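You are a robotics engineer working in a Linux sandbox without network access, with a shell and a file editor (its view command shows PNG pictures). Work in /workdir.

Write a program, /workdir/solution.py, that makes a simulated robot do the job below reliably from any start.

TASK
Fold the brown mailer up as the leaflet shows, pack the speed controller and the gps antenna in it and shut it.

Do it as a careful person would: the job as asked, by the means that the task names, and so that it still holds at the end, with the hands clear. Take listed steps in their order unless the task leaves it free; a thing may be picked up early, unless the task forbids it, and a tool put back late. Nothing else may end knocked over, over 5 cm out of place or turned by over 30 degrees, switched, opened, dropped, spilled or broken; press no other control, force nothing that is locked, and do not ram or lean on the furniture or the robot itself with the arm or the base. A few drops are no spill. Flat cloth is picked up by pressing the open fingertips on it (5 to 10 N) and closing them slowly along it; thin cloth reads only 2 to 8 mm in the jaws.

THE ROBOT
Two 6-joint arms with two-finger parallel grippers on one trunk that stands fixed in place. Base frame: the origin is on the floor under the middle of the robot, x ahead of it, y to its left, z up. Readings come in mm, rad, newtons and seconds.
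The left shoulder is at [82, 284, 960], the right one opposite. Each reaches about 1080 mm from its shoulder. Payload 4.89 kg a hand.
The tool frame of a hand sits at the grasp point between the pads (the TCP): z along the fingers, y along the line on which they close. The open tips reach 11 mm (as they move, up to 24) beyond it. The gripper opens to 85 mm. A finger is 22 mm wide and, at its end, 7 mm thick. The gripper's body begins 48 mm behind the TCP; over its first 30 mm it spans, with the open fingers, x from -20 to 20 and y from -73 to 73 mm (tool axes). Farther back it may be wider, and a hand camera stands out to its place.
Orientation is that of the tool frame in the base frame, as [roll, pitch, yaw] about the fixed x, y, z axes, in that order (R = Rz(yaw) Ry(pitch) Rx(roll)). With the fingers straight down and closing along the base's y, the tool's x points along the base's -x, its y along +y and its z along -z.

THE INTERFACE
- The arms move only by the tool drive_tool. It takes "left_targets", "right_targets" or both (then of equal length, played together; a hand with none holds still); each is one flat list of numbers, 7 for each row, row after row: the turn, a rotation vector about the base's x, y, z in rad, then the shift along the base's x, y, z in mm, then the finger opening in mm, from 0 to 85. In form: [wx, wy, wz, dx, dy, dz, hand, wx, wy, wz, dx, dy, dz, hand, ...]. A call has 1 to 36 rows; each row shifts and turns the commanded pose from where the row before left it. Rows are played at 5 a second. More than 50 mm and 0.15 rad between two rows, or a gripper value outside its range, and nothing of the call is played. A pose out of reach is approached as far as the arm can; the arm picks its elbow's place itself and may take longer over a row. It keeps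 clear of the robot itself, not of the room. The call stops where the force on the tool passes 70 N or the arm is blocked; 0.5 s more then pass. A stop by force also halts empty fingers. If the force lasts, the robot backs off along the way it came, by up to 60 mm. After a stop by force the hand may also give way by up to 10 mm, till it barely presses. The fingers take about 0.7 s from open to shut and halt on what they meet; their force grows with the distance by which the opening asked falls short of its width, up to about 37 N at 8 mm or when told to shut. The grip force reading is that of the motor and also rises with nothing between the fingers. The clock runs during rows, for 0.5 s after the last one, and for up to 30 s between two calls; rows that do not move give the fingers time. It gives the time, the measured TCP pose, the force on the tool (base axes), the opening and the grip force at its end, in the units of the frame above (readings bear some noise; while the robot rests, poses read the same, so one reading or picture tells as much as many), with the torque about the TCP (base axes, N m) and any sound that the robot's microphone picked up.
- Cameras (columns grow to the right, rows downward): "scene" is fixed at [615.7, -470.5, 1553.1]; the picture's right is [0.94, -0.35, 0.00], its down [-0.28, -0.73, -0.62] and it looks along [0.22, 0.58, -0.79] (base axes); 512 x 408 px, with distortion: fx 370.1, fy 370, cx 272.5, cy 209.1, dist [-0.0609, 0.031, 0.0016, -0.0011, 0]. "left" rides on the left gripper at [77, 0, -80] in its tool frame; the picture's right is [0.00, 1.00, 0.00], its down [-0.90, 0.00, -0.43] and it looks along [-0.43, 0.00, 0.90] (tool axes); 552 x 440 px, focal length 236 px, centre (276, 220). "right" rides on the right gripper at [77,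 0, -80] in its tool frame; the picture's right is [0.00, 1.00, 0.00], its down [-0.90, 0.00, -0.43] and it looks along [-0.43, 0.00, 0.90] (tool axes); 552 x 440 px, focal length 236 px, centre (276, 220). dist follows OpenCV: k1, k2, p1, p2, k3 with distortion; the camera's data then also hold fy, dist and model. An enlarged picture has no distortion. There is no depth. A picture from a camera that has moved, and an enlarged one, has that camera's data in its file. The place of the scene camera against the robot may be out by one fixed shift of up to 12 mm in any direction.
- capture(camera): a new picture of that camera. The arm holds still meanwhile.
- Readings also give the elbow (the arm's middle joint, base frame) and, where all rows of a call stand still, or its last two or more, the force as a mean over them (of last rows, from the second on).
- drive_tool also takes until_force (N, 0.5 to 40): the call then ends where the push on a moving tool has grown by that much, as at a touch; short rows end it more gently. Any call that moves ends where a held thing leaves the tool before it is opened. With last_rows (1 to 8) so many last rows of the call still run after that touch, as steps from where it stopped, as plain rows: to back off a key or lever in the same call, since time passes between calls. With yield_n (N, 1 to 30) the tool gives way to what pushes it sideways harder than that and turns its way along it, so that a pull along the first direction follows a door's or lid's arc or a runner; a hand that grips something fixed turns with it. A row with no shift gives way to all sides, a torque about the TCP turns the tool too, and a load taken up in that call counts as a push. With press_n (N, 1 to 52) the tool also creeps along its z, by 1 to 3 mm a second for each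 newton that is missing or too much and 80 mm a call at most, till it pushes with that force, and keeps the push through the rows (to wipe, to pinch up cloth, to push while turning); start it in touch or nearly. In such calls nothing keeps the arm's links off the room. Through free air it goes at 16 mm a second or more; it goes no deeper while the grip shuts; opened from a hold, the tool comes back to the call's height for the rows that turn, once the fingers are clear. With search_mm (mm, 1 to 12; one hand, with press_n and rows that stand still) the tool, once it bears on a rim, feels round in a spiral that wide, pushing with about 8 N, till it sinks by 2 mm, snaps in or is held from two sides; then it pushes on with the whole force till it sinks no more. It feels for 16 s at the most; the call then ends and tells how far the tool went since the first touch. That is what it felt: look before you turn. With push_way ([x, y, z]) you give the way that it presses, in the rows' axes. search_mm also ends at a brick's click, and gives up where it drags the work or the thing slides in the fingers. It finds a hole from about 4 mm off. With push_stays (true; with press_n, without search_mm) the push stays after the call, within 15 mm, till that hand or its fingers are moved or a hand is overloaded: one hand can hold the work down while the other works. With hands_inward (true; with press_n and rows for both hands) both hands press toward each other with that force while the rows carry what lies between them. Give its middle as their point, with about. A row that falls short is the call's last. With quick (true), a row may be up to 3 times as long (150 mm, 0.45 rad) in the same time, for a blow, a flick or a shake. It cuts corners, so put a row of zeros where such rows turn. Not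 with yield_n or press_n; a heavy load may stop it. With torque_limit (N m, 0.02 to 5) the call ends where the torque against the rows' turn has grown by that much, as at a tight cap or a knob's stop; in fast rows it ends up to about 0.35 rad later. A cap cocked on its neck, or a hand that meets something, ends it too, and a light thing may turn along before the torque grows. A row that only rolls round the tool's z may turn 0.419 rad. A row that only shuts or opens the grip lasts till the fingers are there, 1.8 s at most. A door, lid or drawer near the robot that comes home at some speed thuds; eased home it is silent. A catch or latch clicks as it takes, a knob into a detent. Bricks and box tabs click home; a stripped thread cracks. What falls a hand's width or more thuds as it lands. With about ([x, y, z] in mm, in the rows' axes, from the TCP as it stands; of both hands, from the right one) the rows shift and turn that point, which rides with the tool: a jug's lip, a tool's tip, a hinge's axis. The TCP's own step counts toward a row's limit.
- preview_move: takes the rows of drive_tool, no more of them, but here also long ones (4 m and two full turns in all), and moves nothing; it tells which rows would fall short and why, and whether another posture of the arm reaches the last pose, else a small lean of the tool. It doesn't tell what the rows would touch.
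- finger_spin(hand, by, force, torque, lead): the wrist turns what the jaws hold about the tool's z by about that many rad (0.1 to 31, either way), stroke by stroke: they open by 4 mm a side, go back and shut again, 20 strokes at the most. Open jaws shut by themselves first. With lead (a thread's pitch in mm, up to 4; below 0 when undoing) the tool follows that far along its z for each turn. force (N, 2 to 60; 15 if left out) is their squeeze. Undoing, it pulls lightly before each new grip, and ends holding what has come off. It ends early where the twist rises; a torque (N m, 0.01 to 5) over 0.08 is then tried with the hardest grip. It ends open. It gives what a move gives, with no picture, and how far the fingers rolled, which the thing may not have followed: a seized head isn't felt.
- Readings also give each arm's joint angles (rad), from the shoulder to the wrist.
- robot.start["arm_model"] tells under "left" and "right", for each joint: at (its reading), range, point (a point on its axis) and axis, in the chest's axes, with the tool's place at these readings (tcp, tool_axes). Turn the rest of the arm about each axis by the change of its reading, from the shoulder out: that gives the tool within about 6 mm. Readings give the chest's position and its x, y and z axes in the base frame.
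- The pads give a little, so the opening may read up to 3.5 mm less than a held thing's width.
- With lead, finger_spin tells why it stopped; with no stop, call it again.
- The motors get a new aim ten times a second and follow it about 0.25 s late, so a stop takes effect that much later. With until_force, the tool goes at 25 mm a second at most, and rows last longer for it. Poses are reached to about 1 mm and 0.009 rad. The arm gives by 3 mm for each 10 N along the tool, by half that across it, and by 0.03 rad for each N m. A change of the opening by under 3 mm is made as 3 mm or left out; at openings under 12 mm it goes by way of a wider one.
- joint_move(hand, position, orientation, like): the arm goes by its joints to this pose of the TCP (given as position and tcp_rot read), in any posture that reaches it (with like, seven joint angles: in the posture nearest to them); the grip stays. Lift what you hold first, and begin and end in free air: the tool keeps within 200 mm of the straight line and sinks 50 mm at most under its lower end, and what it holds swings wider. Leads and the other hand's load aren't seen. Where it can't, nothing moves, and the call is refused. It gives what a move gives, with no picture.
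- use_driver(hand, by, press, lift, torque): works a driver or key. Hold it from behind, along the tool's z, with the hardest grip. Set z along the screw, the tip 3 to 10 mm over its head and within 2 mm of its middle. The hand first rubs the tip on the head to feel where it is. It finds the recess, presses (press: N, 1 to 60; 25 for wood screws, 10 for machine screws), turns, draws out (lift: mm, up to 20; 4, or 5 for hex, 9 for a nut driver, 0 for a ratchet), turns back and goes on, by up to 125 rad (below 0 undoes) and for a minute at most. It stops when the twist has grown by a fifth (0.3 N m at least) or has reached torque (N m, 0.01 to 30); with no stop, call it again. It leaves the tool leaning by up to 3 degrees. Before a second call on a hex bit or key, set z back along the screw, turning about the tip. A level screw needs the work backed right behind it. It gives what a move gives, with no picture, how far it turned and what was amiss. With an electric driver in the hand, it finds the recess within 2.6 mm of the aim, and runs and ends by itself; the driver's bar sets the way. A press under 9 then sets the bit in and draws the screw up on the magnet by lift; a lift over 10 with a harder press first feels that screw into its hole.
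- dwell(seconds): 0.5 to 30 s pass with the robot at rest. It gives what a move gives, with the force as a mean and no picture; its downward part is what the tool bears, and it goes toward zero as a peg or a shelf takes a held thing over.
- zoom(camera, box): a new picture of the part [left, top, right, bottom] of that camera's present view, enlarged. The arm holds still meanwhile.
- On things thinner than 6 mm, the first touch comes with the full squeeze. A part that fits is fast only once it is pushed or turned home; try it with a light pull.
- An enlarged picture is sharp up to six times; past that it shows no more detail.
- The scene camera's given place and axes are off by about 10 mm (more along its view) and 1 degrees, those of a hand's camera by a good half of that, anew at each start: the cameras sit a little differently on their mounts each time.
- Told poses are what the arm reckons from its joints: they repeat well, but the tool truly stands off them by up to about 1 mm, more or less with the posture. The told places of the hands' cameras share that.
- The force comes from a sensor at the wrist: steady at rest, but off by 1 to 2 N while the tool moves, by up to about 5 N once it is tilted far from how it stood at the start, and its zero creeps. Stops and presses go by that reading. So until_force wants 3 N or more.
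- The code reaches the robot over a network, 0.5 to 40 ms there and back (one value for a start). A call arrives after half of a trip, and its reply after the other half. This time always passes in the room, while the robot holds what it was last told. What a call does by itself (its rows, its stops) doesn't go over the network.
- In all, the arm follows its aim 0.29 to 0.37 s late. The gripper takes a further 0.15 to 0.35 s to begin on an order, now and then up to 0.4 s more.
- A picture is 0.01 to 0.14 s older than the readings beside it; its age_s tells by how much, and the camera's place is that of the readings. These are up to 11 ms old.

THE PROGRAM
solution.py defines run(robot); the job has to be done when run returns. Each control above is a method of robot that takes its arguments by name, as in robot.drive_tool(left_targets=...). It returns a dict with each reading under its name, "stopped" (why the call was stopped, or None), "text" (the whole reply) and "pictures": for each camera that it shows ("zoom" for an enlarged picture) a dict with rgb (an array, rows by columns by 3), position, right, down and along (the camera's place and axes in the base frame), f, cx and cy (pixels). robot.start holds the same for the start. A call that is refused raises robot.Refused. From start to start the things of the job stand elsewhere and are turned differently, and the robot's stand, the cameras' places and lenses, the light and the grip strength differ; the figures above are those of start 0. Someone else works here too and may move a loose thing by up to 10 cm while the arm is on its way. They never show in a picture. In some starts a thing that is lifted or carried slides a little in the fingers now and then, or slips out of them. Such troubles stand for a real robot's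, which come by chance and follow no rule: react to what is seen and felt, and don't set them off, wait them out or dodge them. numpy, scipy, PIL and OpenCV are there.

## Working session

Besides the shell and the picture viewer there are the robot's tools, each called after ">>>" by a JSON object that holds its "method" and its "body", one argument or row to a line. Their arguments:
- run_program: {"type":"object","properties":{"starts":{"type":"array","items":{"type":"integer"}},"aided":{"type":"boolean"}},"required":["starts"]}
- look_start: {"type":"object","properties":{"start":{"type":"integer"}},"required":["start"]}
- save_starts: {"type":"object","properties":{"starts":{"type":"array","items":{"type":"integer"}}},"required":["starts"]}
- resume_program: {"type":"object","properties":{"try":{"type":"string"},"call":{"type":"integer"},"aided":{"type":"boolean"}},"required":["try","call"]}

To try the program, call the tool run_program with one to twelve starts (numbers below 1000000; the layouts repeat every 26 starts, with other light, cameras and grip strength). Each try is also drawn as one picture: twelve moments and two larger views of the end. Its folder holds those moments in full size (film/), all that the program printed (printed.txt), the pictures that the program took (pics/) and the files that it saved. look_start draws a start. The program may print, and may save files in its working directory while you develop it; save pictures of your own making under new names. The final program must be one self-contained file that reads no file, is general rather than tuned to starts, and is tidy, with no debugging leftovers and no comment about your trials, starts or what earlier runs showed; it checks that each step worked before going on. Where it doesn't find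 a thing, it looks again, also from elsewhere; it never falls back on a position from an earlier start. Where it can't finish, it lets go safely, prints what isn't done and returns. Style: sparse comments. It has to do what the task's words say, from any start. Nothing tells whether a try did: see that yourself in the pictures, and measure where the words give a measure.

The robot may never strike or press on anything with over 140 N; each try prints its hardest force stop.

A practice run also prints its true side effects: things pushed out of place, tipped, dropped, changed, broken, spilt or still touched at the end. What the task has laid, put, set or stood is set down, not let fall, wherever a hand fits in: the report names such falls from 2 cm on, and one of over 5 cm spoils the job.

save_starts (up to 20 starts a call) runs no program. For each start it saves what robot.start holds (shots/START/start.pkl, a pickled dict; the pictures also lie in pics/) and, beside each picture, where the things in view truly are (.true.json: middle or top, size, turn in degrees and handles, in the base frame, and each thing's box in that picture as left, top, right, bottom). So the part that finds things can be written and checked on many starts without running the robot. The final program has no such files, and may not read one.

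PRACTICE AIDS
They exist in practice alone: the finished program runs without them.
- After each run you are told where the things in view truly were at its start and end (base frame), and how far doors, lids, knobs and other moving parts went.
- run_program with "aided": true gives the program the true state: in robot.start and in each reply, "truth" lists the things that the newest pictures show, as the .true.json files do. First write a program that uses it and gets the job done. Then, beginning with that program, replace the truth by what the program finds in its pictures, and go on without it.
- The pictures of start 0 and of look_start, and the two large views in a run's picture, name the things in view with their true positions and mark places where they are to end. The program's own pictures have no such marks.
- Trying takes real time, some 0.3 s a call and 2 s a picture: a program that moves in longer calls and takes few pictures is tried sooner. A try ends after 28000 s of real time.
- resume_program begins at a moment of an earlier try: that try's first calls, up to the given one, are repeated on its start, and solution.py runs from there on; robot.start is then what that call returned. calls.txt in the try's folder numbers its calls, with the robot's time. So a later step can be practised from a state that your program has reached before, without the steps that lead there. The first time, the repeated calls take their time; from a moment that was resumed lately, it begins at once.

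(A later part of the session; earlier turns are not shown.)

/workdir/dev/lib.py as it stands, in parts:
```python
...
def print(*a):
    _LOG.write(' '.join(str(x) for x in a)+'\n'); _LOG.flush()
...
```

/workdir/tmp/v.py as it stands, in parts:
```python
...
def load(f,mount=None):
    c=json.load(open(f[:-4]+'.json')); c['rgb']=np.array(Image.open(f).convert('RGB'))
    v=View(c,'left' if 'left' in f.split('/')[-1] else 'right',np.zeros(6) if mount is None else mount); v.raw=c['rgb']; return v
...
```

```bash
cd /workdir && cat src/c_arms.py
```

```text
# ---------------------------------------------------------------- moving

def tip_length(width):
    return np.sqrt(57.5 ** 2 - (width / 2 - 5.7) ** 2) - 33


def tips(point, spin=0, lean=0, toward=0, width=0, pad=0):
    """Fingertips (or the pad on one side) at point, closing along x turned by spin, the wrist leaning to a heading."""
    axes = rot((-sin(toward), cos(toward), 0), lean) @ rot(Z, spin + 90) @ DOWN
    return point - axes @ vec(0, pad * width / 2, tip_length(width)), axes, width


def lookout(target, distance, twist, pitch=0, lean=0):
    """The pose from which the hand's camera sees target clear of the fingers."""
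    axes = rot(Y, -pitch) @ rot(X, -lean) @ rot(Z, twist) @ DOWN
    return target - axes @ (distance * vec(-sin(17), 0, cos(17)) + (77, 0, -80)), axes, 85


def from_shoulder(hand, point):
    return (point - (60, 420 * HANDS[hand], 0)) * (1, 1, 0)


def in_reach(hand, pose):
    fingers = pose[1][:, 2]
    wrist = pose[0] - 242 * fingers
    out = from_shoulder(hand, wrist)
    pitch = np.degrees(np.arctan2(-fingers @ out / norm(out), -fingers[2]))
    return np.hypot(np.sqrt(out @ out - 134 ** 2) - 100 * cos(pitch), wrist[2] - 960 + 100 * sin(pitch)) < 800


def drawn_in(hand, pose):
    while not in_reach(hand, pose):
        pose = shifted(pose, -0.01 * from_shoulder(hand, pose[0]))
    return pose


def room_for(pose, mailer):
    """The level distance from the fingers, their links and the camera to any card that stands higher."""
    half = pose[2] / 2
    parts = [(x, side * (half + out), z) for x in (-11, 11) for side in (-1, 1)
             for out, z in ((7, 18), (14, 5), (32, -30))] + [(100, 0, -90), (-60, 0, -90)]
    offsets = mailer.rim() - carry(pose, parts)[:, None]
    return np.linalg.norm(offsets[..., :2], axis=2).min(where=offsets[..., 2] > 5, initial=np.inf)


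def turn_between(a, b):
    return Rotation.from_matrix(b[1] @ a[1].T).as_rotvec()


def straight(a, b, step):
    turn = turn_between(a, b)
    n = int(np.ceil(max(norm(b[0] - a[0]) / step, norm(turn) / 0.14, 1)))
    return [(a[0] + t * (b[0] - a[0]), rot(turn, np.degrees(t)) @ a[1], a[2] + t * (b[2] - a[2]))
            for t in np.arange(1, n + 1) / n]


def swing_and_twist(pose, near):
    """The tool's tilt from the vertical as a rotation vector, and its twist about the vertical closest to near."""
    axis = np.cross(-Z, pose[1][:, 2])
    swing = axis / max(norm(axis), 1e-9) * np.degrees(np.arctan2(norm(axis), -pose[1][2, 2]))
    return np.append(swing, near + wrap(heading(rot(swing, -1) @ pose[1] @ -X) - near))


class Arms:
    def __init__(self, robot):
        self.robot, self.reading, self.clicks = robot, robot.start, 0
        self.aim = {hand: opened(self.measured(hand), np.clip(self.width(hand), 0, 85)) for hand in HANDS}

    def measured(self, hand):
        axes = Rotation.from_euler('xyz', self.reading[hand + '_tcp_rot']).as_matrix()
        return vec(*self.reading[hand + '_position']), axes

    def width(self, hand):
        return self.reading[hand + '_width']

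    def sync(self, hand):
        self.aim[hand] = opened(self.measured(hand), self.aim[hand][2])

    def play(self, rows, **options):
        self.reading = self.robot.drive_tool(**{hand + '_targets': [float(v) for row in r for v in row]
                                                for hand, r in rows.items()}, **options)
        self.clicks += 'click' in self.reading['text']
        return self.reading['stopped']

    def drive(self, ways, step=45, **options):
        """Leads each hand straight from pose to pose. Tells whether an until_force move ended at a touch."""
        fine = {hand: [pose for a, b in zip([self.aim[hand], *way], way) for pose in straight(a, b, step)]
                for hand, way in ways.items()}
        count = max(map(len, fine.values()))
        fine = {hand: way + way[-1:] * (count - len(way)) for hand, way in fine.items()}
        for first in range(0, count, 36):
            rows = {}
            for hand, way in fine.items():
                part = [self.aim[hand], *way[first:first + 36]]
                rows[hand] = [(*turn_between(a, b), *(b[0] - a[0]), b[2]) for a, b in zip(part, part[1:])]
                self.aim[hand] = part[-1]
            stopped = self.play(rows, **options)
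            if stopped:
                row = re.search(r'in row (\d+)', self.reading['text'])
                done = first + int(row.group(1)) if row else count
                for hand, way in fine.items():
                    self.aim[hand] = opened(self.measured(hand), way[min(done, count) - 1][2])
                if 'left the tool' in self.reading['text']:
                    return done < count and self.drive({h: way[done:] for h, way in fine.items()}, step, **options)
                if 'until_force' in options:
                    return True
                raise Failed(f'the arm was stopped ({stopped})')
        for hand in ways:
            if norm(self.measured(hand)[0] - self.aim[hand][0]) > 25 and 'press_n' not in options:
                raise Failed(f'the {hand} hand fell short')
        return False

    def move(self, hand, poses, frame=ORIGIN, **options):
        return self.drive({hand: [place(frame, pose) for pose in poses]}, **options)

    def travel(self, ways):
        """Through free air, twisting the way round that the wrist can follow."""
        glides = {}
        for hand, way in ways.items():
            self.sync(hand)
            joints, a, glides[hand] = np.degrees(self.reading[hand + '_joint angles']), self.aim[hand], []
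            begin = swing_and_twist(a, HANDS[hand] * (joints[6] - joints[0]))
            for b in way:
                end = swing_and_twist(b, -20 * HANDS[hand])
                n = int(np.ceil(max(norm(b[0] - a[0]) / 44, norm(end - begin) / 7.5, 1)))
                for t in np.arange(1, n + 1) / n:
                    *swing, twist = begin + t * (end - begin)
                    axes = rot(swing, 1) @ rot(Z, twist) @ DOWN
                    glides[hand].append((a[0] + t * (b[0] - a[0]), axes, a[2] + t * (b[2] - a[2])))
                a, begin = b, end
        self.drive(glides)

    def grip(self, hand, width):
        self.drive({hand: [opened(self.aim[hand], width)]})
        return self.width(hand)

    def withdraw(self, hand, by):
        self.drive({hand: [backed(self.aim[hand], by)]})

    def press(self, hands, force, **options):
        if self.play({hand: [(0, 0, 0, 0, 0, 0, self.aim[hand][2])] * 7 for hand in hands},
                     press_n=force, push_way=[0, 0, -1], **options):
            raise Failed(f"the arm was stopped ({self.reading['stopped']})")
        for hand in hands:
            self.sync(hand)


# ---------------------------------------------------------------- finger paths in the mailer's frame

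def front_pinch(width=0, radius=15):
    """The right hand on the front wall, in the coordinates of the flat blank."""
    return swung(tips(FRONT + (-42, 0, radius), -90, 25, 180, width), FRONT, X, 90)


def scoop_path():
    """One finger under the overhanging front wall, then up with it and in along it."""
    raised = swung(ORIGIN, FRONT, -X, 35)
    axes = place(raised, front_pinch())[1]
    lifting = [(vec(-42, y, z) - axes @ vec(0, -15, tip_length(30)), axes, 30) for y, z in (
        (-160, 70), (-150, 35), (-128, -13), (-99, -13), (-97, 0), (-92, 12), (-86, 22))]
    return lifting + [place(raised, pose) for pose in (
        shifted(front_pinch(16, 32), (0, 0, 6.5)), shifted(front_pinch(8, 20), (0, 0, 2.5)), front_pinch(6))]


def ear_path(s, wall, lean):
    """Sweeps the ear on side s of the front (-1) or back (1) wall, which leans out by lean, well past square."""
    path = []
    for angle, radius, height, bearing in ((-40, 40, 20, -10), (0, 32, 20, -5), (30, 30, 20, 0), (60, 30, 20, 5),
                                           (90, 30, 20, 10), (115, 32, 19, 15), (135, 33, 17, 20), (156, 33, 14, 25)):
        inward = radius * sin(angle)
        y, z = 51.5 + height * sin(lean) - inward * cos(lean), 1.5 + height * cos(lean) + inward * sin(lean)
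        point = vec(s * (80 + radius * cos(angle)), wall * y, max(z, 13) - 2.5)
        path.append(tips(point, s * 30, 45, 90 - s * (90 + wall * bearing)))
    clear = shifted(path[-1], (0, -8 * wall, 0))
    return [backed(path[0], 100), *path, clear, backed(clear, 110)]


def at_wall(s, x, z, width=0, y=5, lean=0, spin=2, tilt=22):
    """The inner pad's tip at x, z by side wall s, the hand tilted away from the back wall."""
    point = vec(s * x, y, z)
    return swung(tips(point, s * spin, lean, 90 - 90 * s, width, s), point, X, tilt)


def raise_path(s):
    """Stands the side flap up from behind while the mailer lies on its back."""
    behind = at_wall(s, 180, -40, spin=30, tilt=90)
    return [shifted(behind, (0, -100, 0)), behind] + [
        at_wall(s, 83.3 + 100 * cos(a) + gap * sin(a), 1.5 + 100 * sin(a) - gap * cos(a), 0, 5, lean, spin, tilt)
        for a, gap, lean, spin, tilt in ((10, 20, 3, 28, 88), (25, 20, 8, 25, 82), (45, 18, 15, 22, 70),
                                         (60, 16, 20, 20, 60), (75, 13, 22, 17, 52), (90, 11, 20, 15, 45))]


def roll_paths(s):
    """Bends the flap over the ears and down, then swings it upright from low down while the jaws rise."""
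    over = [at_wall(s, 75, 100, 10, 5, 15, 12, 38), at_wall(s, 58, 92, 35, 5, 8, 8, 30),
            at_wall(s, 47, 78, 60, 5, 0, 3, 25)]
    over += [at_wall(s, *p) for p in ((44, 64, 60), (44, 48, 60), (43, 32, 60), (44, 18, 56))]
    squeeze = [at_wall(s, *p) for p in ((50, 14, 46), (55, 14, 38), (59, 15, 32), (62, 17, 27), (65, 19, 23),
                                        (68, 22, 19), (71, 25, 14))]
    return over, [pose for pose in squeeze for _ in range(2)]


def wing_path(s):
    """Pushes low down, where it does not bend the lid, and waits for the crease to set."""
    path = [tips(vec(s * (72 + radius * cos(angle)), 51.5 - radius * sin(angle), z), s * 30, 45,
                 90 - s * (90 + bearing))
            for angle, radius, z, bearing in ((-45, 42, 90, -10), (0, 34, 90, -5), (30, 32, 90, 0), (60, 32, 90, 5),
                                              (90, 32, 91, 10), (115, 33, 94, 15), (135, 34, 97, 20),
                                              (160, 34, 98, 25))]
    clear = shifted(path[-1], (0, -12, 0))
    return [backed(path[0], 100), *path, *path[-1:] * 7, clear, backed(clear, 120)]


def tuck_path():
    sweep = [(51.5 - radius * sin(angle), 160.2 + radius * cos(angle))
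             for angle, radius in ((-35, 42), (0, 33), (30, 33), (60, 33), (90, 33), (115, 33), (115, 33))]
    return [tips(vec(-10, y, z), -90) for y, z in [(80, 235), *sweep, (18, 235)]]


def astride(angle, nearer=0, width=36):
    """Open jaws over the tuck flap's crease with the lid at angle: one finger on the lid, one on the flap."""
    y, z = 51.5 - 99.8 * sin(angle), 60.4 + 99.8 * cos(angle)
    if angle >= 87:
        return tips(vec(0, y - 2 + width / 2, z + 1.5), -90, width=width)
    flap = max(0, 69 - angle)
    slope, slack = sin(angle) / cos(angle), np.interp(angle, (68, 78), (0, 1.5))
    depth = (width - 1.5 / cos(angle) - 1.5 / cos(flap) - slack) / (slope + sin(flap) / cos(flap))
    pull = (3 + nearer) * np.interp(angle, (30, 50, 66, 80), (0, 1, 1, 0))
    y += depth * slope + 1.5 / cos(angle) - width / 2 + pull * sin(angle) + 1
    return tips(vec(0, y, z - depth - pull * cos(angle)), -90, width=width)
```

```bash
cd /workdir && sed -n 1,290p src/d_job.py
```

```text
# ---------------------------------------------------------------- the job

WORK_Y = -100.0
SWEPT = 290.0
PRESS_POINTS = [vec(s * x, y, 0) for s in (1, -1) for x, y in (
    (178, 0), (113, 0), (50, 0), (50, -78), (100, -75), (55, 80), (100, 75), (50, 175), (90, 162), (35, 232))]
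SLOTS = {'speed controller': (1, 1), 'gps antenna': (-1, -4)}
LID_CREASES = {'lid': 6, 'tuck': 15, ('wing', 1): 10, ('wing', -1): 10}


class Job:
    def __init__(self, robot):
        self.arms = Arms(robot)
        self.mounts = {hand: np.zeros(6) for hand in HANDS}
        self.mailer = self.edge = self.held = None
        self.items = {}

    # ---- looking

    def capture(self, hand):
        return View(self.arms.robot.capture(camera=hand)['pictures'][hand], hand, self.mounts[hand])

    def look(self, poses):
        self.arms.travel({hand: [drawn_in(hand, pose)] for hand, pose in poses.items()})
        return [self.capture(hand) for hand in poses]

    def aside(self, hand):
        return lookout(vec(self.edge + 130, HANDS[hand] * 330, TABLE), 370, -90 * HANDS[hand], 10)

    def rest(self, hand):
        self.arms.travel({hand: [self.aside(hand)]})

    def note_items(self, views):
        for view in views:
            for name, frame in find_items(view).items():
                if view.hand == ITEMS[name][0] or name not in self.items:
                    self.items[name] = frame

    def survey(self):
        """Finds the blank and the table's edge, and calibrates both hand cameras on the blank."""
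        for y, pitch in ((290, 10), (200, 20), (360, 5), (250, 15)):
            for mount in self.mounts.values():
                mount[:] = 0
            wide = {hand: lookout(vec(800, s * y, TABLE), 370, -90 * s, pitch) for hand, s in HANDS.items()}
            views = self.look(wide)
            mailer, agreement = refine(views, search_blank(views))
            self.edge = find_edge(views)
            if agreement < 0.15 or self.edge is None:
                continue
            self.arms.travel({'right': [shifted(wide['right'], (-60, y - 480, 0))]})
            for hand, s in HANDS.items():
                for twist, distance in ((80, 330), (0, 260), (-90, 330)):
                    views += self.look({hand: lookout(mailer.middle, distance, twist * s, 20)})
                self.arms.travel({hand: [shifted(wide[hand], (-60, s * (480 - y), 0))]})
            for _ in range(2):
                self.mailer, agreement = refine(views, mailer, mounts=self.mounts)
                mailer = self.mailer
            self.edge = find_edge(views)
            if agreement > 0.7 and self.edge:
                return self.note_items(views[:2])
        raise Failed('the flat mailer was not found')

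    def find_blank(self):
        for distance, pitch in ((330, 10), (380, 20), (300, 0)):
            views = self.look({hand: lookout(self.mailer.middle + (0, s * 60, 0), distance, -90 * s, pitch, 12)
                               for hand, s in HANDS.items()})
            self.note_items(views)
            for guess in (lambda: climb(views, self.mailer, 16), lambda: search_blank(views)):
                mailer, agreement = refine(views, guess())
                if agreement > 0.7:
                    self.mailer = mailer
                    return
        raise Failed('the flat mailer was lost from sight')

    def observe(self, hands, loose, distance=340):
        """The mailer as the free hands see it from their sides."""
        for pitch in (0, 18, -12, 9):
            target = carry(self.mailer.panel['bottom'], (0, 10, 40))
            views = self.look({hand: lookout(target, distance, -90 * HANDS[hand], pitch, 30 * HANDS[hand])
                               for hand in hands})
            mailer, agreement = refine(views, self.mailer, loose)
            other = scan(views, mailer if agreement > 0.65 else climb(views, self.mailer, 32), loose)
            if other is not mailer:
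                mailer, agreement = max(refine(views, other, loose), (mailer, agreement), key=lambda fit: fit[1])
            if agreement > 0.7:
                return mailer
        raise Failed('the mailer does not look as it should')

    # ---- the two items

    def find_item(self, name):
        hand = ITEMS[name][0]
        s = HANDS[hand]
        spots = [self.items.pop(name)[0]] if name in self.items else []
        spots += [vec(self.edge + x, s * y, TABLE) for x, y in ((180, 330), (130, 130), (300, 250), (100, 450))]
        for spot in spots:
            distance = 400 if norm(spot - self.mailer.middle) < 220 else 330
            found = find_items(self.look({hand: lookout(spot, distance, -90 * s, 15)})[0])
            if name in found:
                return found[name]
        raise Failed(f'the {name} was not found')

    def choose_grasp(self, name, item):
        """The item's frame turned as suits the hand best, and the open grasp in that frame."""
        hand, width = ITEMS[name]
        outward = from_shoulder(hand, item[0])
        lean = np.clip((norm(outward) - 860) / 5, 9, 32)
        grasp = tips(vec(0, 0, 5 + 11 * sin(lean)), -90, lean, 180, width)
        options = [((item[0], item[1] @ rot(Z, turn)), opened(grasp, width + spare))
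                   for turn in range(0, 360, 15 if name == 'gps antenna' else 180) for spare in (28, 8)]
        return max(options, key=lambda o: min(room_for(place(*o), self.mailer), 15) + o[1][2] / 10
                   + o[0][1][:, 0] @ outward / norm(outward))

    def holds(self, name):
        hand, width = ITEMS[name]
        return abs(self.arms.width(hand) - width + 1) < 5

    def pick(self, name):
        """Lifts the item a little. Returns the hand's pose in the item's frame."""
        arms, (hand, width) = self.arms, ITEMS[name]
        item = self.items.get(name) or self.find_item(name)
        for _ in range(7):
            self.items[name] = item
            item, grasp = self.choose_grasp(name, item)
            above = place(item, backed(grasp, 85))
            arms.travel({hand: [drawn_in(hand, shifted(above, 140 * Z)), above]})
            seen = find_items(self.capture(hand), item[0][2]).get(name)
            if seen is None or norm(seen[0] - item[0]) > 25:
                arms.withdraw(hand, 100)
                item = seen or self.find_item(name)
                continue
            turn = 0 if name == 'gps antenna' else wrap(2 * heading(item[1].T @ seen[1][:, 0])) / 2
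            item = (seen[0], item[1] @ rot(Z, turn))
            arms.move(hand, [backed(grasp, 75)], item)
            if not arms.move(hand, [grasp], item, until_force=8):
                arms.grip(hand, width - 12)
                if self.holds(name):
                    arms.move(hand, [shifted(arms.aim[hand], 20 * Z)])
                if self.holds(name):
                    return opened(grasp, width - 12)
            arms.grip(hand, grasp[2])
            arms.withdraw(hand, 120)
        raise Failed(f'the {name} could not be picked up')

    def set_down(self, name, pose, spare):
        """Lowers the held item till it touches and lets go, unless it has met something too high up."""
        arms, (hand, width) = self.arms, ITEMS[name]
        arms.move(hand, [shifted(pose, -2 * Z)], until_force=4)
        if self.holds(name) and arms.aim[hand][0][2] > pose[0][2] + 10:
            return False
        arms.grip(hand, width + spare)
        clear = backed(arms.aim[hand], 25)
        arms.move(hand, [clear, shifted(clear, 65 * Z)])
        return True

    def room_at(self, spot):
        """How far spot lies outside what the mailer and the hands will sweep."""
        stops = [self.mailer.middle, vec(self.edge + 110, WORK_Y, TABLE), vec(*self.work_place(20), TABLE)]
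        way = np.vstack([np.linspace(a, b, 10) for a, b in zip(stops, stops[1:])])
        return np.linalg.norm(way - spot, axis=1).min() - SWEPT

    def clear_way(self):
        for name, (hand, _) in ITEMS.items():
            s = HANDS[hand]
            for attempt in range(5):
                if name not in self.items:
                    self.items[name] = self.find_item(name)
                spot = self.items[name][0]
                if self.room_at(spot) > 0 and norm(from_shoulder(hand, spot)) < 900:
                    break
                if attempt == 4:
                    raise Failed(f'the {name} could not be moved out of the way')
                grasp = self.pick(name)
                parks = (flat(self.edge + 85, s * y, 0) for y in range(300, 900, 10))
                self.items[name] = next(park for park in parks if self.room_at(park[0]) > 25)
                pose = place(self.items[name], grasp)
                self.arms.travel({hand: [shifted(pose, 20 * Z)]})
                if not self.set_down(name, pose, 20):
                    raise Failed(f'there is no room to put the {name} aside')
                self.items[name] = self.find_item(name)

    # ---- laying the blank at the table's edge

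    def drag(self, goal):
        """One stroke of two pressing fingertips toward the goal."""
        start, rest = self.mailer, wrap(goal.yaw - self.mailer.yaw)
        turn = np.clip(1.25 * rest, -60, 60)
        target = goal.middle if abs(turn) < 60 else vec(self.edge + 115, -60, TABLE)
        shift = 1.08 * (target - start.middle)
        count = int(max(abs(turn) / 4, norm(shift) / 8, 4))
        way = [start.moved(*shift[:2] * min(1, 1.6 * t), turn * max(0, 1.25 * t - 0.25))
               for t in np.linspace(0, 1, count + 1)]
        options = {}
        for hand, s in HANDS.items():
            axes = [rot(Z, m.yaw - start.yaw - turn / 2) @ rot(X, -25 * s) @ rot(Y, -15) @ rot(Z, 90 * s) @ DOWN
                    for m in way]
            options[hand] = []
            for point in PRESS_POINTS:
                track = np.array([carry(m.frame, point) for m in way])
                poses = [(p + 13 * Z - tip_length(0) * a[:, 2], a, 0) for p, a in zip(track, axes)]
                inside = np.abs(track[:, 0] - self.edge - 160).max() < 140
                if inside and all(in_reach(hand, shifted(pose, 90 * Z)) for pose in poses):
                    options[hand].append((track, poses))
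        pairs = [(norm(a[0] - b[0]) + (a - b)[:, 1].min(), dict(left=left, right=right))
                 for a, left in options['left'] for b, right in options['right'] if (a - b)[:, 1].min() > 140]
        if not pairs:
            raise Failed('there is no place to press on the mailer')
        ways = max(pairs, key=lambda pair: pair[0])[1]
        self.arms.travel({hand: [shifted(way[0], (0, 0, 90)), way[0]] for hand, way in ways.items()})
        self.arms.press(HANDS, 10)
        sunk = {hand: (self.arms.aim[hand][0] - way[0][0]) * Z for hand, way in ways.items()}
        self.arms.drive({hand: [shifted(pose, sunk[hand]) for pose in way[1:]] for hand, way in ways.items()},
                        press_n=10, push_way=[0, 0, -1])
        self.arms.drive({hand: [shifted(self.arms.aim[hand], (0, 0, 90))] for hand in HANDS})

    def lay_at_edge(self):
        goal = Mailer(self.edge + 58.5, WORK_Y, -90)
        for _ in range(12):
            self.clear_way()
            crease = carry(self.mailer.frame, FRONT - 42 * X)
            if (abs(crease[0] - self.edge - 6) < 7 and abs(wrap(self.mailer.yaw + 90)) < 5
                    and abs(self.mailer.y - WORK_Y) < 30):
                return
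            self.drag(goal)
            self.find_blank()
        raise Failed('the blank could not be laid at the edge')

    # ---- folding

    def take_hold(self, hand, panel, pose):
        self.held = (hand, panel, pose)

    def bring(self, folds=(), middle=None, yaw=None, lift=0, hop=0):
        """Leads the held panel so that the mailer comes to this place and these folds."""
        hand, panel, pose = self.held
        start = self.mailer
        shift = vec(0, 0, 0) if middle is None else vec(*middle, TABLE) - start.middle
        turn = 0 if yaw is None else yaw - start.yaw
        change = {name: angle - start.folds.get(name, 0) for name, angle in dict(folds).items()}
        count = int(max(norm(shift) / 15, abs(turn) / 6, *(abs(c) / 5 for c in change.values()), 1))
        way = []
        for t in np.arange(1, count + 1) / count:
            self.mailer = start.moved(*t * shift[:2], t * turn).folded(
                {name: start.folds.get(name, 0) + t * c for name, c in change.items()})
            way.append(shifted(place(self.mailer.panel[panel], pose), (0, 0, t * lift + hop * sin(180 * t))))
        self.arms.drive({hand: way})

    def follow(self, loose):
        """Sees how far the front wall has slid in the pinch and how the creases stand."""
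        seen = self.observe(['left'], loose)
        slid = relative(self.mailer.frame, seen.frame)[0][0]
        hand, panel, pose = self.held
        self.take_hold(hand, panel, shifted(pose, (-slid, 0, 0)))
        self.mailer = self.mailer.moved(*slid * self.mailer.frame[1][:2, 0], 0)
        return seen.folds

    def work_place(self, y):
        return min(self.edge + 140, max(self.edge + 70, 745)), y

    def raise_front(self):
        arms = self.arms
        for _ in range(3):
            self.lay_at_edge()
            frame, path = self.mailer.frame, scoop_path()
            hold = place(frame, tips(vec(-40, 20, 12), -90, 25, 170))
            self.rest('left')
            arms.travel({'right': [place(frame, shifted(path[0], 60 * Z))]})
            arms.travel({'left': [shifted(hold, (0, 0, 80)), hold]})
            arms.press(['left'], 15, push_stays=True)
            seen, agreement = refine([self.capture('right')], self.mailer)
            caught = agreement > 0.3 and norm(seen.middle - self.mailer.middle) < 8
            if caught:
                arms.move('right', path, frame, step=20)
                caught = 1.5 < arms.grip('right', 0) < 7
            arms.move('left', [shifted(hold, (0, 20, 90))])
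            self.rest('left')
            if caught:
                break
            arms.grip('right', 20)
            arms.withdraw('right', 100)
            self.find_blank()
        else:
            raise Failed('the front wall could not be gripped')
        self.mailer = Mailer(self.mailer.x, self.mailer.y, wrap(self.mailer.yaw), {'front': 35})
        self.take_hold('right', 'front', front_pinch())
        self.bring({'front': 90}, lift=1)
        self.bring(middle=(self.edge + 100, -60), yaw=45, lift=1)
        self.bring(middle=self.work_place(-20), yaw=90, lift=0.5)
        self.follow({'front': 3})
```

```bash
cd /workdir && sed -n 290,545p src/d_job.py; cat dev/build.py dev/hook.py dev/g.sh
```

```text
    def raise_back(self):
        arms = self.arms
        for _ in range(3):
            frame = self.mailer.frame
            hold = [tips(vec(*p), 210, 58, 65) for p in ((74, 129, 110), (62, 102, 40), (62, 102, 16))]
            arms.travel({'left': [place(frame, hold[0])]})
            arms.move('left', hold[1:], frame)
            arms.press(['left'], 15, push_stays=True)
            self.bring({'bottom': 93, 'back': 93, 'front': -3})
            self.bring({'bottom': 125, 'back': 125})
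            self.bring({'bottom': 75, 'back': 75, 'front': 15})
            arms.move('left', [tips(vec(*p), 210, 58, 65) for p in ((66, 111, 30), (170, 140, 50), (280, 160, 110))],
                      frame)
            self.bring({'bottom': 0, 'back': 52, 'front': 90})
            self.bring({'front': 118}, lift=0.5)
            self.bring({'front': 85}, lift=0.5)
            folds = self.follow({'front': 3, 'back': 15, 'lid': 6})
            self.mailer = self.mailer.folded({'back': folds['back']})
            if folds['back'] > 38:
                return
        raise Failed('the back wall does not stay up')

    def fold_ears(self, s):
        hand, folds = HAND_ON[s], self.mailer.folds
        ears = {('front ear', s): (-1, 90 - folds['front']), ('back ear', s): (1, 87 - folds['back'])}
        sticking_out = list(ears)
        for _ in range(3):
            for ear in sticking_out:
                wall, lean = ears[ear]
                path = [place(self.mailer.frame, pose) for pose in ear_path(s, wall, max(lean, 0))]
                self.arms.travel({hand: path[:1]})
                self.arms.drive({hand: path[1:]}, step=25)
                self.mailer = self.mailer.folded({ear: 85})
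            folds = self.observe([hand], dict.fromkeys(ears, 5)).folds
            sticking_out = [ear for ear in ears if folds[ear] < 60]
            if not sticking_out:
                return self.rest(hand)
        raise Failed('the ears do not stay in')

    def roll_side(self, s):
        arms, hand = self.arms, HAND_ON[s]
        clicks, path = arms.clicks, raise_path(s)
        arms.travel({hand: [place(self.mailer.panel['bottom'], path[0])]})
        arms.move(hand, path[1:], self.mailer.panel['bottom'], step=25)
        if s > 0:
            self.bring({'bottom': 88.5, 'back': 88.5, 'front': 88}, lift=-3)
        frame, (over, squeeze) = self.mailer.panel['bottom'], roll_paths(s)
        arms.move(hand, over, frame, step=15)
        arms.move(hand, squeeze, frame)
        for gap in (10.5, 10, 11, 9.5):
            # With the jaws barely shut, the pad's friction draws the tab down into its slot.
            arms.move(hand, [at_wall(s, 85 - gap, 27, gap)] * 4, frame)
            arms.move(hand, [at_wall(s, 85 - gap, 17, gap)], frame, step=1.5)
            arms.grip(hand, 6)
            if arms.clicks > clicks:
                break
            arms.grip(hand, 18)
            arms.move(hand, [at_wall(s, 70, 27, 18)], frame)
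        else:
            raise Failed('a side wall does not lock')
        self.mailer = self.mailer.folded({'back': 90, 'front': 89, ('front ear', s): 90, ('back ear', s): 90,
                                          ('outer', s): 90, ('top', s): 81, ('inner', s): 99})

    def fold_left_side(self):
        self.fold_ears(1)
        self.bring({'bottom': 85, 'back': 85, 'lid': 0})
        # The back crease slips outward as the back wall meets the table.
        self.mailer = self.mailer.moved(*5 * self.mailer.frame[1][:2, 1], 0).folded(
            {'bottom': 82.3, 'back': 82.3, 'front': 87.7})
        self.bring(lift=-3)
        self.roll_side(1)

    def change_hands(self):
        arms = self.arms
        if not 7 < arms.grip('left', 0) < 14:
            raise Failed('the finished side wall could not be gripped')
        self.take_hold('left', 'bottom', at_wall(1, 80, 18))
        arms.grip('right', 16)
        arms.withdraw('right', 60)
        self.rest('right')

    def fold_right_side(self):
        self.change_hands()
        self.bring({'bottom': 0}, (max(self.edge + 40, 660), 0), hop=3)
        self.fold_ears(-1)
        self.bring({'bottom': 90}, self.work_place(30), lift=-2, hop=3)
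        self.roll_side(-1)
        self.arms.grip('right', 24)
        self.arms.withdraw('right', 80)
        self.rest('right')
        self.bring({'bottom': 0}, (max(self.edge + 10, 660), 0), hop=3)
        self.arms.grip('left', 26)
        self.arms.move('left', [at_wall(1, 67, 85, 26, -12), at_wall(1, 150, 150, 26)], self.mailer.frame)
        self.held = None

    def press_tabs_home(self):
        arms = self.arms
        self.mailer = self.observe(HANDS, {'lid': 6})
        ways = {hand: [place(self.mailer.frame, tips(vec(s * x, -8, z), 90, 12, 90 - 90 * s))
                       for x, z in ((120, 150), (80, 95), (80, 70))] for hand, s in HANDS.items()}
        arms.travel({hand: way[:2] for hand, way in ways.items()})
        arms.drive({hand: way[2:] for hand, way in ways.items()})
        arms.press(HANDS, 20)
        arms.drive({hand: way[1::-1] for hand, way in ways.items()})

    # ---- packing and shutting

    def lies_in_slot(self, name, item):
        (x, y, _), axes = relative(self.mailer.frame, item)
        if name == 'gps antenna':
            return abs(x) < 41 and abs(y) < 18
        return abs(x) + 40 * abs(axes[0, 0]) < 44 and abs(y) + 19 * abs(axes[0, 0]) < 8

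    def beside_box(self, name, grasp, out, height):
        s = SLOTS[name][0]
        return place(self.mailer.frame, place((vec(s * out, -25, height), rot(Z, 90 + s * out / 12)), grasp))

    def true_grasp(self, name, grasp):
        """The grasp as the camera shows it, in case the item has slid in the fingers."""
        hand = ITEMS[name][0]
        item = place(self.arms.measured(hand), relative(grasp, ORIGIN))
        seen = find_items(self.capture(hand), item[0][2]).get(name)
        slid = relative(item, seen)[0][0] if seen else 0
        return shifted(grasp, -slid * X) if 5 < abs(slid) < 25 else grasp

    def lay_in(self, name, grasp):
        arms, (hand, width), (s, y) = self.arms, ITEMS[name], SLOTS[name]
        # Tilted, the item leaves room between the outer finger and the side wall.
        slot = swung((vec(s * 36, y, CARD), rot(Z, 90)), vec(s * (36 - width / 2), y, CARD), -s * Y, 13)
        for _ in range(3):
            if norm(arms.aim[hand][0] - self.mailer.middle) < 170:
                arms.move(hand, [shifted(arms.aim[hand], (TABLE + 100 - arms.aim[hand][0][2]) * Z)])
                arms.travel({hand: [self.beside_box(name, grasp, 160, 75)]})
            arms.travel({hand: [self.beside_box(name, grasp, 236, 20)]})
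            if not self.holds(name):
                return
            self.mailer = self.observe([HAND_ON[-s]], {'lid': 6})
            self.rest(HAND_ON[-s])
            grasp = self.true_grasp(name, grasp)
            pose = place(self.mailer.frame, place(slot, grasp))
            arms.travel({hand: [self.beside_box(name, grasp, 160, 20), self.beside_box(name, grasp, 150, 72),
                                shifted(pose, 68 * Z)]})
            if not self.holds(name) or self.set_down(name, pose, 7):
                return
        raise Failed(f'the {name} does not go into the mailer')

    def pack_item(self, name):
        arms, hand = self.arms, ITEMS[name][0]
        for _ in range(6):
            arms.travel({h: [self.aside(h)] for h in HANDS})
            self.lay_in(name, self.pick(name))
            arms.move(hand, [opened(shifted(arms.aim[hand], 20 * Z), 85)])
            item = find_items(self.capture(hand), TABLE + CARD).get(name)
            arms.travel({hand: [self.beside_box(name, tips(110 * Z, -90, width=85), 230, 70)]})
            self.items[name] = item or self.find_item(name)
            if self.lies_in_slot(name, self.items[name]):
                return
        raise Failed(f'the {name} could not be laid in the mailer')

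    def pack(self):
        self.mailer = self.observe(HANDS, {'lid': 6})
        for name in ITEMS:
            self.pack_item(name)

    def sweep(self, holder, pinch, sweeper, path):
        """One hand pinches the card while the other runs along path."""
        arms, frame = self.arms, self.mailer.frame
        near = backed(pinch, 85)
        far = shifted(near, (70 * HANDS[holder], -20, 70))
        arms.travel({holder: [place(frame, far), place(frame, near)], sweeper: [place(frame, shifted(path[0], 50 * Z))]})
        if not arms.move(holder, [pinch], frame, until_force=6) and 1.5 < arms.grip(holder, 0) < 7:
            arms.move(sweeper, path, frame, step=25)
        arms.grip(holder, pinch[2])
        arms.move(holder, [near, far], frame)

    def fold_flaps(self):
        flaps = [('tuck', 55, ('left', tips(vec(55, 51.5, 108), 90, 45, 0, 30), 'right', tuck_path()))]
        flaps += [(('wing', s), 85, (HAND_ON[-s], tips(vec(-45 * s, -51.5, 35), -90 * s, width=22),
                                     HAND_ON[s], wing_path(s))) for s in (1, -1)]
        self.mailer = self.observe(HANDS, LID_CREASES)
        for name, angle, hands in flaps:
            for _ in range(3):
                self.sweep(*hands)
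                self.mailer = self.mailer.folded({name: angle})
                self.mailer = self.observe(HANDS, LID_CREASES)
                if self.mailer.folds[name] > angle - 14:
                    break
            else:
                raise Failed('a flap of the lid does not stay folded')

    def shut(self):
        arms = self.arms
        hold = [tips(vec(x, -5, z), 90, 35, 0) for x, z in ((140, 180), (86, 100), (86, 70))]
        for nearer in (0, 1.5, 3, 0.75):
            frame, begin = self.mailer.frame, np.clip(self.mailer.folds['lid'], 0, 45)
            arms.travel({'left': [place(frame, hold[0])]})
            arms.move('left', hold[1:], frame)
            arms.press(['left'], 6, push_stays=True)
            arms.travel({'right': [place(frame, shifted(astride(begin), (0, 3, 85)))]})
            arms.move('right', [shifted(astride(begin), (0, 2, 20))]
                      + [astride(angle, nearer) for angle in np.linspace(begin, 52, 8)], frame)
            if not arms.move('right', [astride(angle, nearer) for angle in range(54, 78, 2)], frame, until_force=11):
                arms.move('right', [astride(angle) for angle in (80, 85, 88, 90)] + [shifted(astride(90), -4 * Z)] * 3,
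                          frame)
                self.mailer = self.mailer.folded({'lid': 89, 'tuck': 90, ('wing', 1): 90, ('wing', -1): 90})
            else:
                self.mailer = self.mailer.folded({'lid': 33})
            arms.move('right', [shifted(arms.aim['right'], 140 * Z)])
            arms.move('left', hold[1::-1], frame)
            self.mailer = self.observe(HANDS, LID_CREASES)
            if self.mailer.folds['lid'] > 84:
                return
            if self.mailer.folds['tuck'] < 30:
                break
        raise Failed('the lid does not stay shut')

    def let_go(self):
        arms = self.arms
        for name, (hand, _) in ITEMS.items():
            arms.sync(hand)
            try:
                if self.holds(name):
                    arms.move(hand, [shifted(arms.aim[hand], -100 * Z)], until_force=4)
                arms.grip(hand, min(85, arms.width(hand) + 14))
                arms.withdraw(hand, 110)
            except (Failed, arms.robot.Refused) as trouble:
                print(f'The {hand} hand may not be clear: {trouble}.')

    def steps(self):
        return (('find the mailer', self.survey),
                ('fold the front wall', self.raise_front),
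                ('fold the back wall', self.raise_back),
                ('fold the first side', self.fold_left_side),
                ('fold the second side', self.fold_right_side),
                ('pack the items', self.pack),
                ('fold the flaps of the lid', self.fold_flaps),
                ('shut the lid', self.shut))


def run(robot):
    job = Job(robot)
    steps = job.steps()
    for done, (_, step) in enumerate(steps):
        try:
            step()
        except (Failed, robot.Refused) as trouble:
            print(f'Stopped: {trouble}. Not done:', ', '.join(name for name, _ in steps[done:]))
            job.let_go()
            return
    print('The mailer is packed and shut.')
"build.py final | dev [last] | resume RUN first [last]"
import sys,glob,pickle,base64,os,ast
os.chdir('/workdir'); a=sys.argv[1:]
s=''.join(open(f).read() for f in sorted(glob.glob('src/*.py')))
if a[0]!='final':
    R,first,last=None,0,99
    X=''
    if a[0]=='exp': X=open(a.pop()).read(); a[0]='resume'
    if a[0]=='resume':
        first=int(a[2]); f=glob.glob(f'runs/{a[1]}*/**/state{first}.pkl',recursive=True)[0]; b=open(f,'rb').read(); R=base64.b64encode(b); print(f,'call',pickle.loads(b)[0]); a=a[2:]
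    if len(a)>1: last=int(a[1])
    s+=open('dev/hook.py').read()+f'RESUME,FIRST,LAST={R!r},{first},{last}\n'+X
ast.parse(s); open('solution.py','w').write(s)


# ======== dev hook
import inspect, pickle, base64
np.set_printoptions(precision=1, suppress=True, linewidth=200)
_LOG = open('log.txt', 'w')
def log(*a):
    _LOG.write(' '.join(str(x) for x in a) + '\n'); _LOG.flush()
SH={'right front ear':'rfe','front wall':'FW','right outer wall':'row','right wall top':'rwt','right inner wall':'riw','left front ear':'lfe','right back ear':'rbe','left outer wall':'low','back wall':'BW','left wall top':'lwt','left inner wall':'liw','left back ear':'lbe','left lid wing':'lw','lid':'LID','right lid wing':'rw','tuck flap':'TF'}
def _where():
    o=[(f.function,f.lineno) for f in inspect.stack(0)[2:14] if (hasattr(Job,f.function) or f.function=='experiment') and f.function not in ('look','capture')]
    return '<'.join(f'{f}:{l}' for f,l in o[:2])
class Spy:
    def __init__(s,r): s.r=r; s.start=r.start; s.Refused=r.Refused; s.n=0; s.T={}; s.shown={}; s.t=0
    def truth(s,r):
        T={t['name'].replace('brown mailer ',''):t for t in r.get('truth') or []}; s.T.update(T); o=''
        m=T.get('brown mailer')
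        if m:
            now=(*m['centre'],m['yaw'],m['tilt'])
            if now!=s.shown.get('m'): o+='M(%.0f %.0f %.0f y%.0f t%.0f)'%now; s.shown['m']=now
        for k in SH:
            if k in T and abs(T[k]['now']-s.shown.get(k,0))>1.5: o+=f' {SH[k]}={T[k]["now"]:.0f}'; s.shown[k]=T[k]['now']
        for k in ITEMS:
            if k in T and norm(vec(*T[k]['centre'])-s.shown.get(k,0))>2: o+=f' {k[:3]}{[round(x) for x in T[k]["centre"]]}'; s.shown[k]=vec(*T[k]['centre'])
        return o
    def drive_tool(s,**k):
        r=s.r.drive_tool(**k); s.n+=1; s.t=r['time_s']
        odd=[l[:150] for l in r['text'].split('\n') if not any(l.startswith(x) for x in ('time_s','left_','right_','chest','left joints allow','right joints allow','hardest press','stops so far'))]
        odd=['TOUCH' if 'as much as was asked' in l else l for l in odd]
        o=''.join(f' {h[0]}F={np.round(r[h+"_wrist_force"]).astype(int)} w={r[h+"_width"]}' for h in HANDS if h+'_targets' in k)
        log(f'[{s.n}] {s.t:.0f}s',_where(),o,s.truth(r),*(['!!']+odd if odd else []))
        return r
    def __getattr__(s,name):
        def f(**k):
            r=getattr(s.r,name)(**k); s.n+=1; o=s.truth(r)
            if o: log(f'[{s.n}] {name}',o)
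            return r
        return f
def show(m): return '%.1f %.1f y%.1f '%(m.x,m.y,wrap(m.yaw))
_refine=refine
def refine(views,mailer,loose=(),mounts=()):
    m,a=_refine(views,mailer,loose,mounts); t=SPY.T.get('brown mailer'); c=carry(m.panel['bottom'],(0,0,1.5))
    log(f'   SEE[{SPY.n}]',_where(),len(views),show(m),f'a={a:.2f}',{k:round(m.folds[k]) for k in loose} or '','err',np.r_[c[:2]-t['centre'][:2],wrap(m.yaw-t['yaw'])] if t else '',dict(mounts) or '')
    return m,a
_items=find_items
def find_items(view,*a):
    f=_items(view,*a)
    if f and _where().split(':')[0] not in ('note_items',): log(f'   ITEM[{SPY.n}]',{k[:3]:v[0][:2]-(SPY.T[k]['centre'][:2] if k in SPY.T else 0) for k,v in f.items()})
    return f
_steps=Job.steps
def steps(job):
    out=[]
    def wrapped(i,name,step):
        def f():
            st={k:v for k,v in vars(job).items() if k!='arms'}; m=st['mailer']; st['mailer']=m and (m.x,m.y,m.yaw,m.folds); st['aim']=job.arms.aim
            pickle.dump((SPY.n,st),open(f'state{i}.pkl','wb')); log(f'== step {i} {name} after call {SPY.n} edge {job.edge}')
            try: step()
            except Failed as e: log('FAILED',e); raise
        return f
    if RESUME:
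        st=pickle.loads(base64.b64decode(RESUME))[1]; job.arms.aim=st.pop('aim'); st['mailer']=st['mailer'] and Mailer(*st['mailer']); vars(job).update(st)
    if 'experiment' in globals():
        for h in HANDS: job.arms.aim[h]=opened(job.arms.measured(h),0 if job.arms.reading[h+'_finger_force']>15 else min(85,job.arms.width(h)))
        return [('exp',wrapped(99,'exp',lambda:experiment(job)))]
    return [(name,wrapped(i,name,step)) for i,(name,step) in enumerate(_steps(job))][FIRST:LAST]
Job.steps=steps
_run=run
def run(robot):
    global SPY
    SPY=Spy(robot); _run(SPY); log('END',SPY.n,SPY.t)
#!/bin/bash
# g.sh RUN from to : compact log between steps
f=$(ls -d /workdir/runs/$1* | head -1)/log.txt
sed -n "/== step ${2:-0}/,/== step ${3:-100}/p" $f | sed -E 's/<[a-z_]+:[0-9]+//; s/; the commanded pose is now the measured one//; s/(observe|look|rest):[0-9]+ .*w=8[0-9.]+ *$//' | awk '{$1=$1};NF>2' | cut -c1-${W:-190}
```

```bash
cd /workdir && ls runs | tail -12; ls dev; f=$(ls shots/0/pics/*scene*.true.json | head -1); python3 -c "
import json,sys
d=json.load(open('$f'))
d=d if isinstance(d,list) else d.get('things',d)
for t in d: print({k:v for k,v in t.items() if k not in ('box',)})
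" | cut -c1-260; cat dev/x*.py | tail -40
```

```text
037_start21
038_start0
038_start24
038_start5
039_start0
040_start0
041_start0
041_start23
041_start24
042_start23
043_start23
044_start23
b.sh
build.py
e1.py
e10.py
e11.py
e12.py
e13.py
e14.py
e15.py
e16.py
e17.py
e18.py
e19.py
e2.py
e20.py
e21.py
e22.py
e23.py
e24.py
e25.py
e3.py
e4.py
e5.py
e6.py
e7.py
e8.py
e9.py
ed.py
g.sh
geo.py
hook.py
l.sh
lib.py
mo.py
mock.py
vis.py
x1.py
x2.py
x3.py
{'name': 'brown mailer', 'centre': [807.0, 227.0, 741.0], 'size': [166.0, 103.0, 3.0], 'yaw': -158.0, 'tilt': 0, 'foot_top_z': [740.0, 743.0]}
{'name': 'speed controller', 'centre': [946.0, 401.0, 748.0], 'size': [79.0, 38.0, 16.0], 'yaw': 38.0, 'tilt': 0, 'foot_top_z': [740.0, 756.0]}
{'name': 'brown mailer inside', 'top': [809.0, 223.0, 743.0], 'size': [122.0, 76.0], 'yaw': -158.0}
{'name': 'gps antenna', 'centre': [826.0, -288.0, 748.0], 'size': [52.0, 52.0, 16.0], 'yaw': -12.0, 'tilt': 0, 'foot_top_z': [740.0, 756.0]}
{'name': 'brown mailer right front ear', 'centre': [682.0, 261.0, 741.0], 'handles': [[668.0, 251.0, 741.0]], 'moves': 'turns', 'axis': [-0.38, 0.92, 0.0], 'pivot': [702.0, 272.0, 741.0], 'now': -0.0, 'shut_open': [90.0, 0.0]}
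{'name': 'brown mailer front wall', 'centre': [776.0, 301.0, 741.0], 'moves': 'turns', 'axis': [0.92, 0.38, 0.0], 'pivot': [787.0, 274.0, 741.0], 'now': 0.0, 'shut_open': [90.0, 0.0]}
{'name': 'brown mailer right outer wall', 'centre': [703.0, 184.0, 741.0], 'moves': 'turns', 'axis': [-0.38, 0.92, 0.0], 'pivot': [730.0, 195.0, 741.0], 'now': -0.0, 'shut_open': [90.0, 0.0]}
{'name': 'brown mailer right wall top', 'centre': [672.0, 171.0, 741.0], 'moves': 'turns', 'axis': [-0.38, 0.92, 0.0], 'pivot': [676.0, 172.0, 741.0], 'now': -0.0, 'shut_open': [90.0, 0.0]}
{'name': 'brown mailer right inner wall', 'centre': [643.0, 159.0, 741.0], 'handles': [[623.0, 151.0, 741.0]], 'moves': 'turns', 'axis': [-0.38, 0.92, 0.0], 'pivot': [669.0, 170.0, 741.0], 'now': -0.0, 'shut_open': [90.0, 0.0]}
{'name': 'brown mailer left front ear', 'centre': [871.0, 339.0, 741.0], 'handles': [[889.0, 342.0, 741.0]], 'moves': 'turns', 'axis': [0.38, -0.92, 0.0], 'pivot': [850.0, 333.0, 741.0], 'now': -0.0, 'shut_open': [90.0, 0.0]}
{'name': 'brown mailer right back ear', 'centre': [743.0, 114.0, 741.0], 'handles': [[726.0, 111.0, 741.0]], 'moves': 'turns', 'axis': [-0.38, 0.92, 0.0], 'pivot': [764.0, 121.0, 741.0], 'now': 0.0, 'shut_open': [90.0, 0.0]}
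{'name': 'brown mailer left outer wall', 'centre': [912.0, 270.0, 741.0], 'moves': 'turns', 'axis': [0.38, -0.92, 0.0], 'pivot': [884.0, 259.0, 741.0], 'now': -0.0, 'shut_open': [90.0, 0.0]}
{'name': 'brown mailer back wall', 'centre': [838.0, 152.0, 741.0], 'moves': 'turns', 'axis': [-0.92, -0.38, 0.0], 'pivot': [827.0, 179.0, 741.0], 'now': -0.0, 'shut_open': [90.0, 0.0]}
{'name': 'brown mailer left wall top', 'centre': [942.0, 282.0, 741.0], 'moves': 'turns', 'axis': [0.38, -0.92, 0.0], 'pivot': [939.0, 281.0, 741.0], 'now': -0.0, 'shut_open': [90.0, 0.0]}
{'name': 'brown mailer left inner wall', 'centre': [972.0, 295.0, 741.0], 'handles': [[991.0, 303.0, 741.0]], 'moves': 'turns', 'axis': [0.38, -0.92, 0.0], 'pivot': [945.0, 284.0, 741.0], 'now': -0.0, 'shut_open': [90.0, 0.0]}
{'name': 'brown mailer left back ear', 'centre': [932.0, 192.0, 741.0], 'handles': [[946.0, 202.0, 741.0]], 'moves': 'turns', 'axis': [0.38, -0.92, 0.0], 'pivot': [912.0, 182.0, 741.0], 'now': 0.0, 'shut_open': [90.0, 0.0]}
def experiment(job):
    arms=job.arms; s=1; hand='left'
    job.mailer=job.mailer.folded({'bottom': 89, 'back': 89, 'front': 88}); frame=job.mailer.panel['bottom']
    def st(): log('     ',{SH[k]:SPY.T[k]['now'] for k in ('right outer wall','right wall top','right inner wall')})
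    sq=[at_wall(s,*p) for p in ((50, 14, 46), (55, 14, 38), (59, 15, 32), (62, 17, 27), (65, 19, 23),(68, 22, 19),(71,25,14))]
    arms.move(hand,[p for p in sq for _ in (0,1)],frame); st()
    arms.move(hand,[at_wall(s,74.5,27,10.5)]*3,frame); st()
    for z in (24,21,18):
        arms.move(hand,[at_wall(s,74.5,z,10.5)],frame); st()
    arms.move(hand,[at_wall(s,76.5,17,7)]*3,frame); st()
    arms.grip(hand,26); st()
def experiment(job):
    arms=job.arms; s=1; hand='left'
    job.mailer=job.mailer.folded({'bottom': 89, 'back': 89, 'front': 88}); frame=job.mailer.panel['bottom']
    def st(k=''):
        o,t,i=[SPY.T[k]['now'] for k in ('right outer wall','right wall top','right inner wall')]
        a=np.radians(np.cumsum([o,t,i])); L=np.array([59,6.7,59.5])
        log('     ',k,o,t,i,'tab x %.2f z %.2f'%(83.3+L@np.cos(a),1.5+L@np.sin(a)),SPY.T['front wall']['now'],SPY.T['back wall']['now'])
    def W(gap,z): return at_wall(s,85-gap,z,gap)
    for gap in (11.5,11,10.6,10.2):
        arms.move(hand,[W(16,36)]*2,frame)
        arms.move(hand,[W(16,33),W(16,31),W(16,29.5),W(gap,28),W(gap,27),W(gap,26),W(gap,25),W(gap,24),W(gap,23)],frame); st(gap)
        arms.move(hand,[W(gap,13)],frame,step=1.5); st('slid')
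        if arms.clicks: break
        arms.grip(hand,16); st('open')
def experiment(job):
    arms=job.arms
    def st(k=''): log('     ',k,{SH[k]:SPY.T[k]['now'] for k in ('right wall top','right inner wall','left wall top','left inner wall','lid','right lid wing','left lid wing','tuck flap')})
    job.press_tabs_home(); st()
    job.fold_flaps(); st()
    job.shut(); st()
```

```bash
cd /workdir && for r in 042 043 044; do echo == $r; ls -d runs/$r*; done; W=170 dev/g.sh 044 0 | tail -50
```

```text
== 042
runs/042_start23
== 043
runs/043_start23
== 044
runs/044_start23
```

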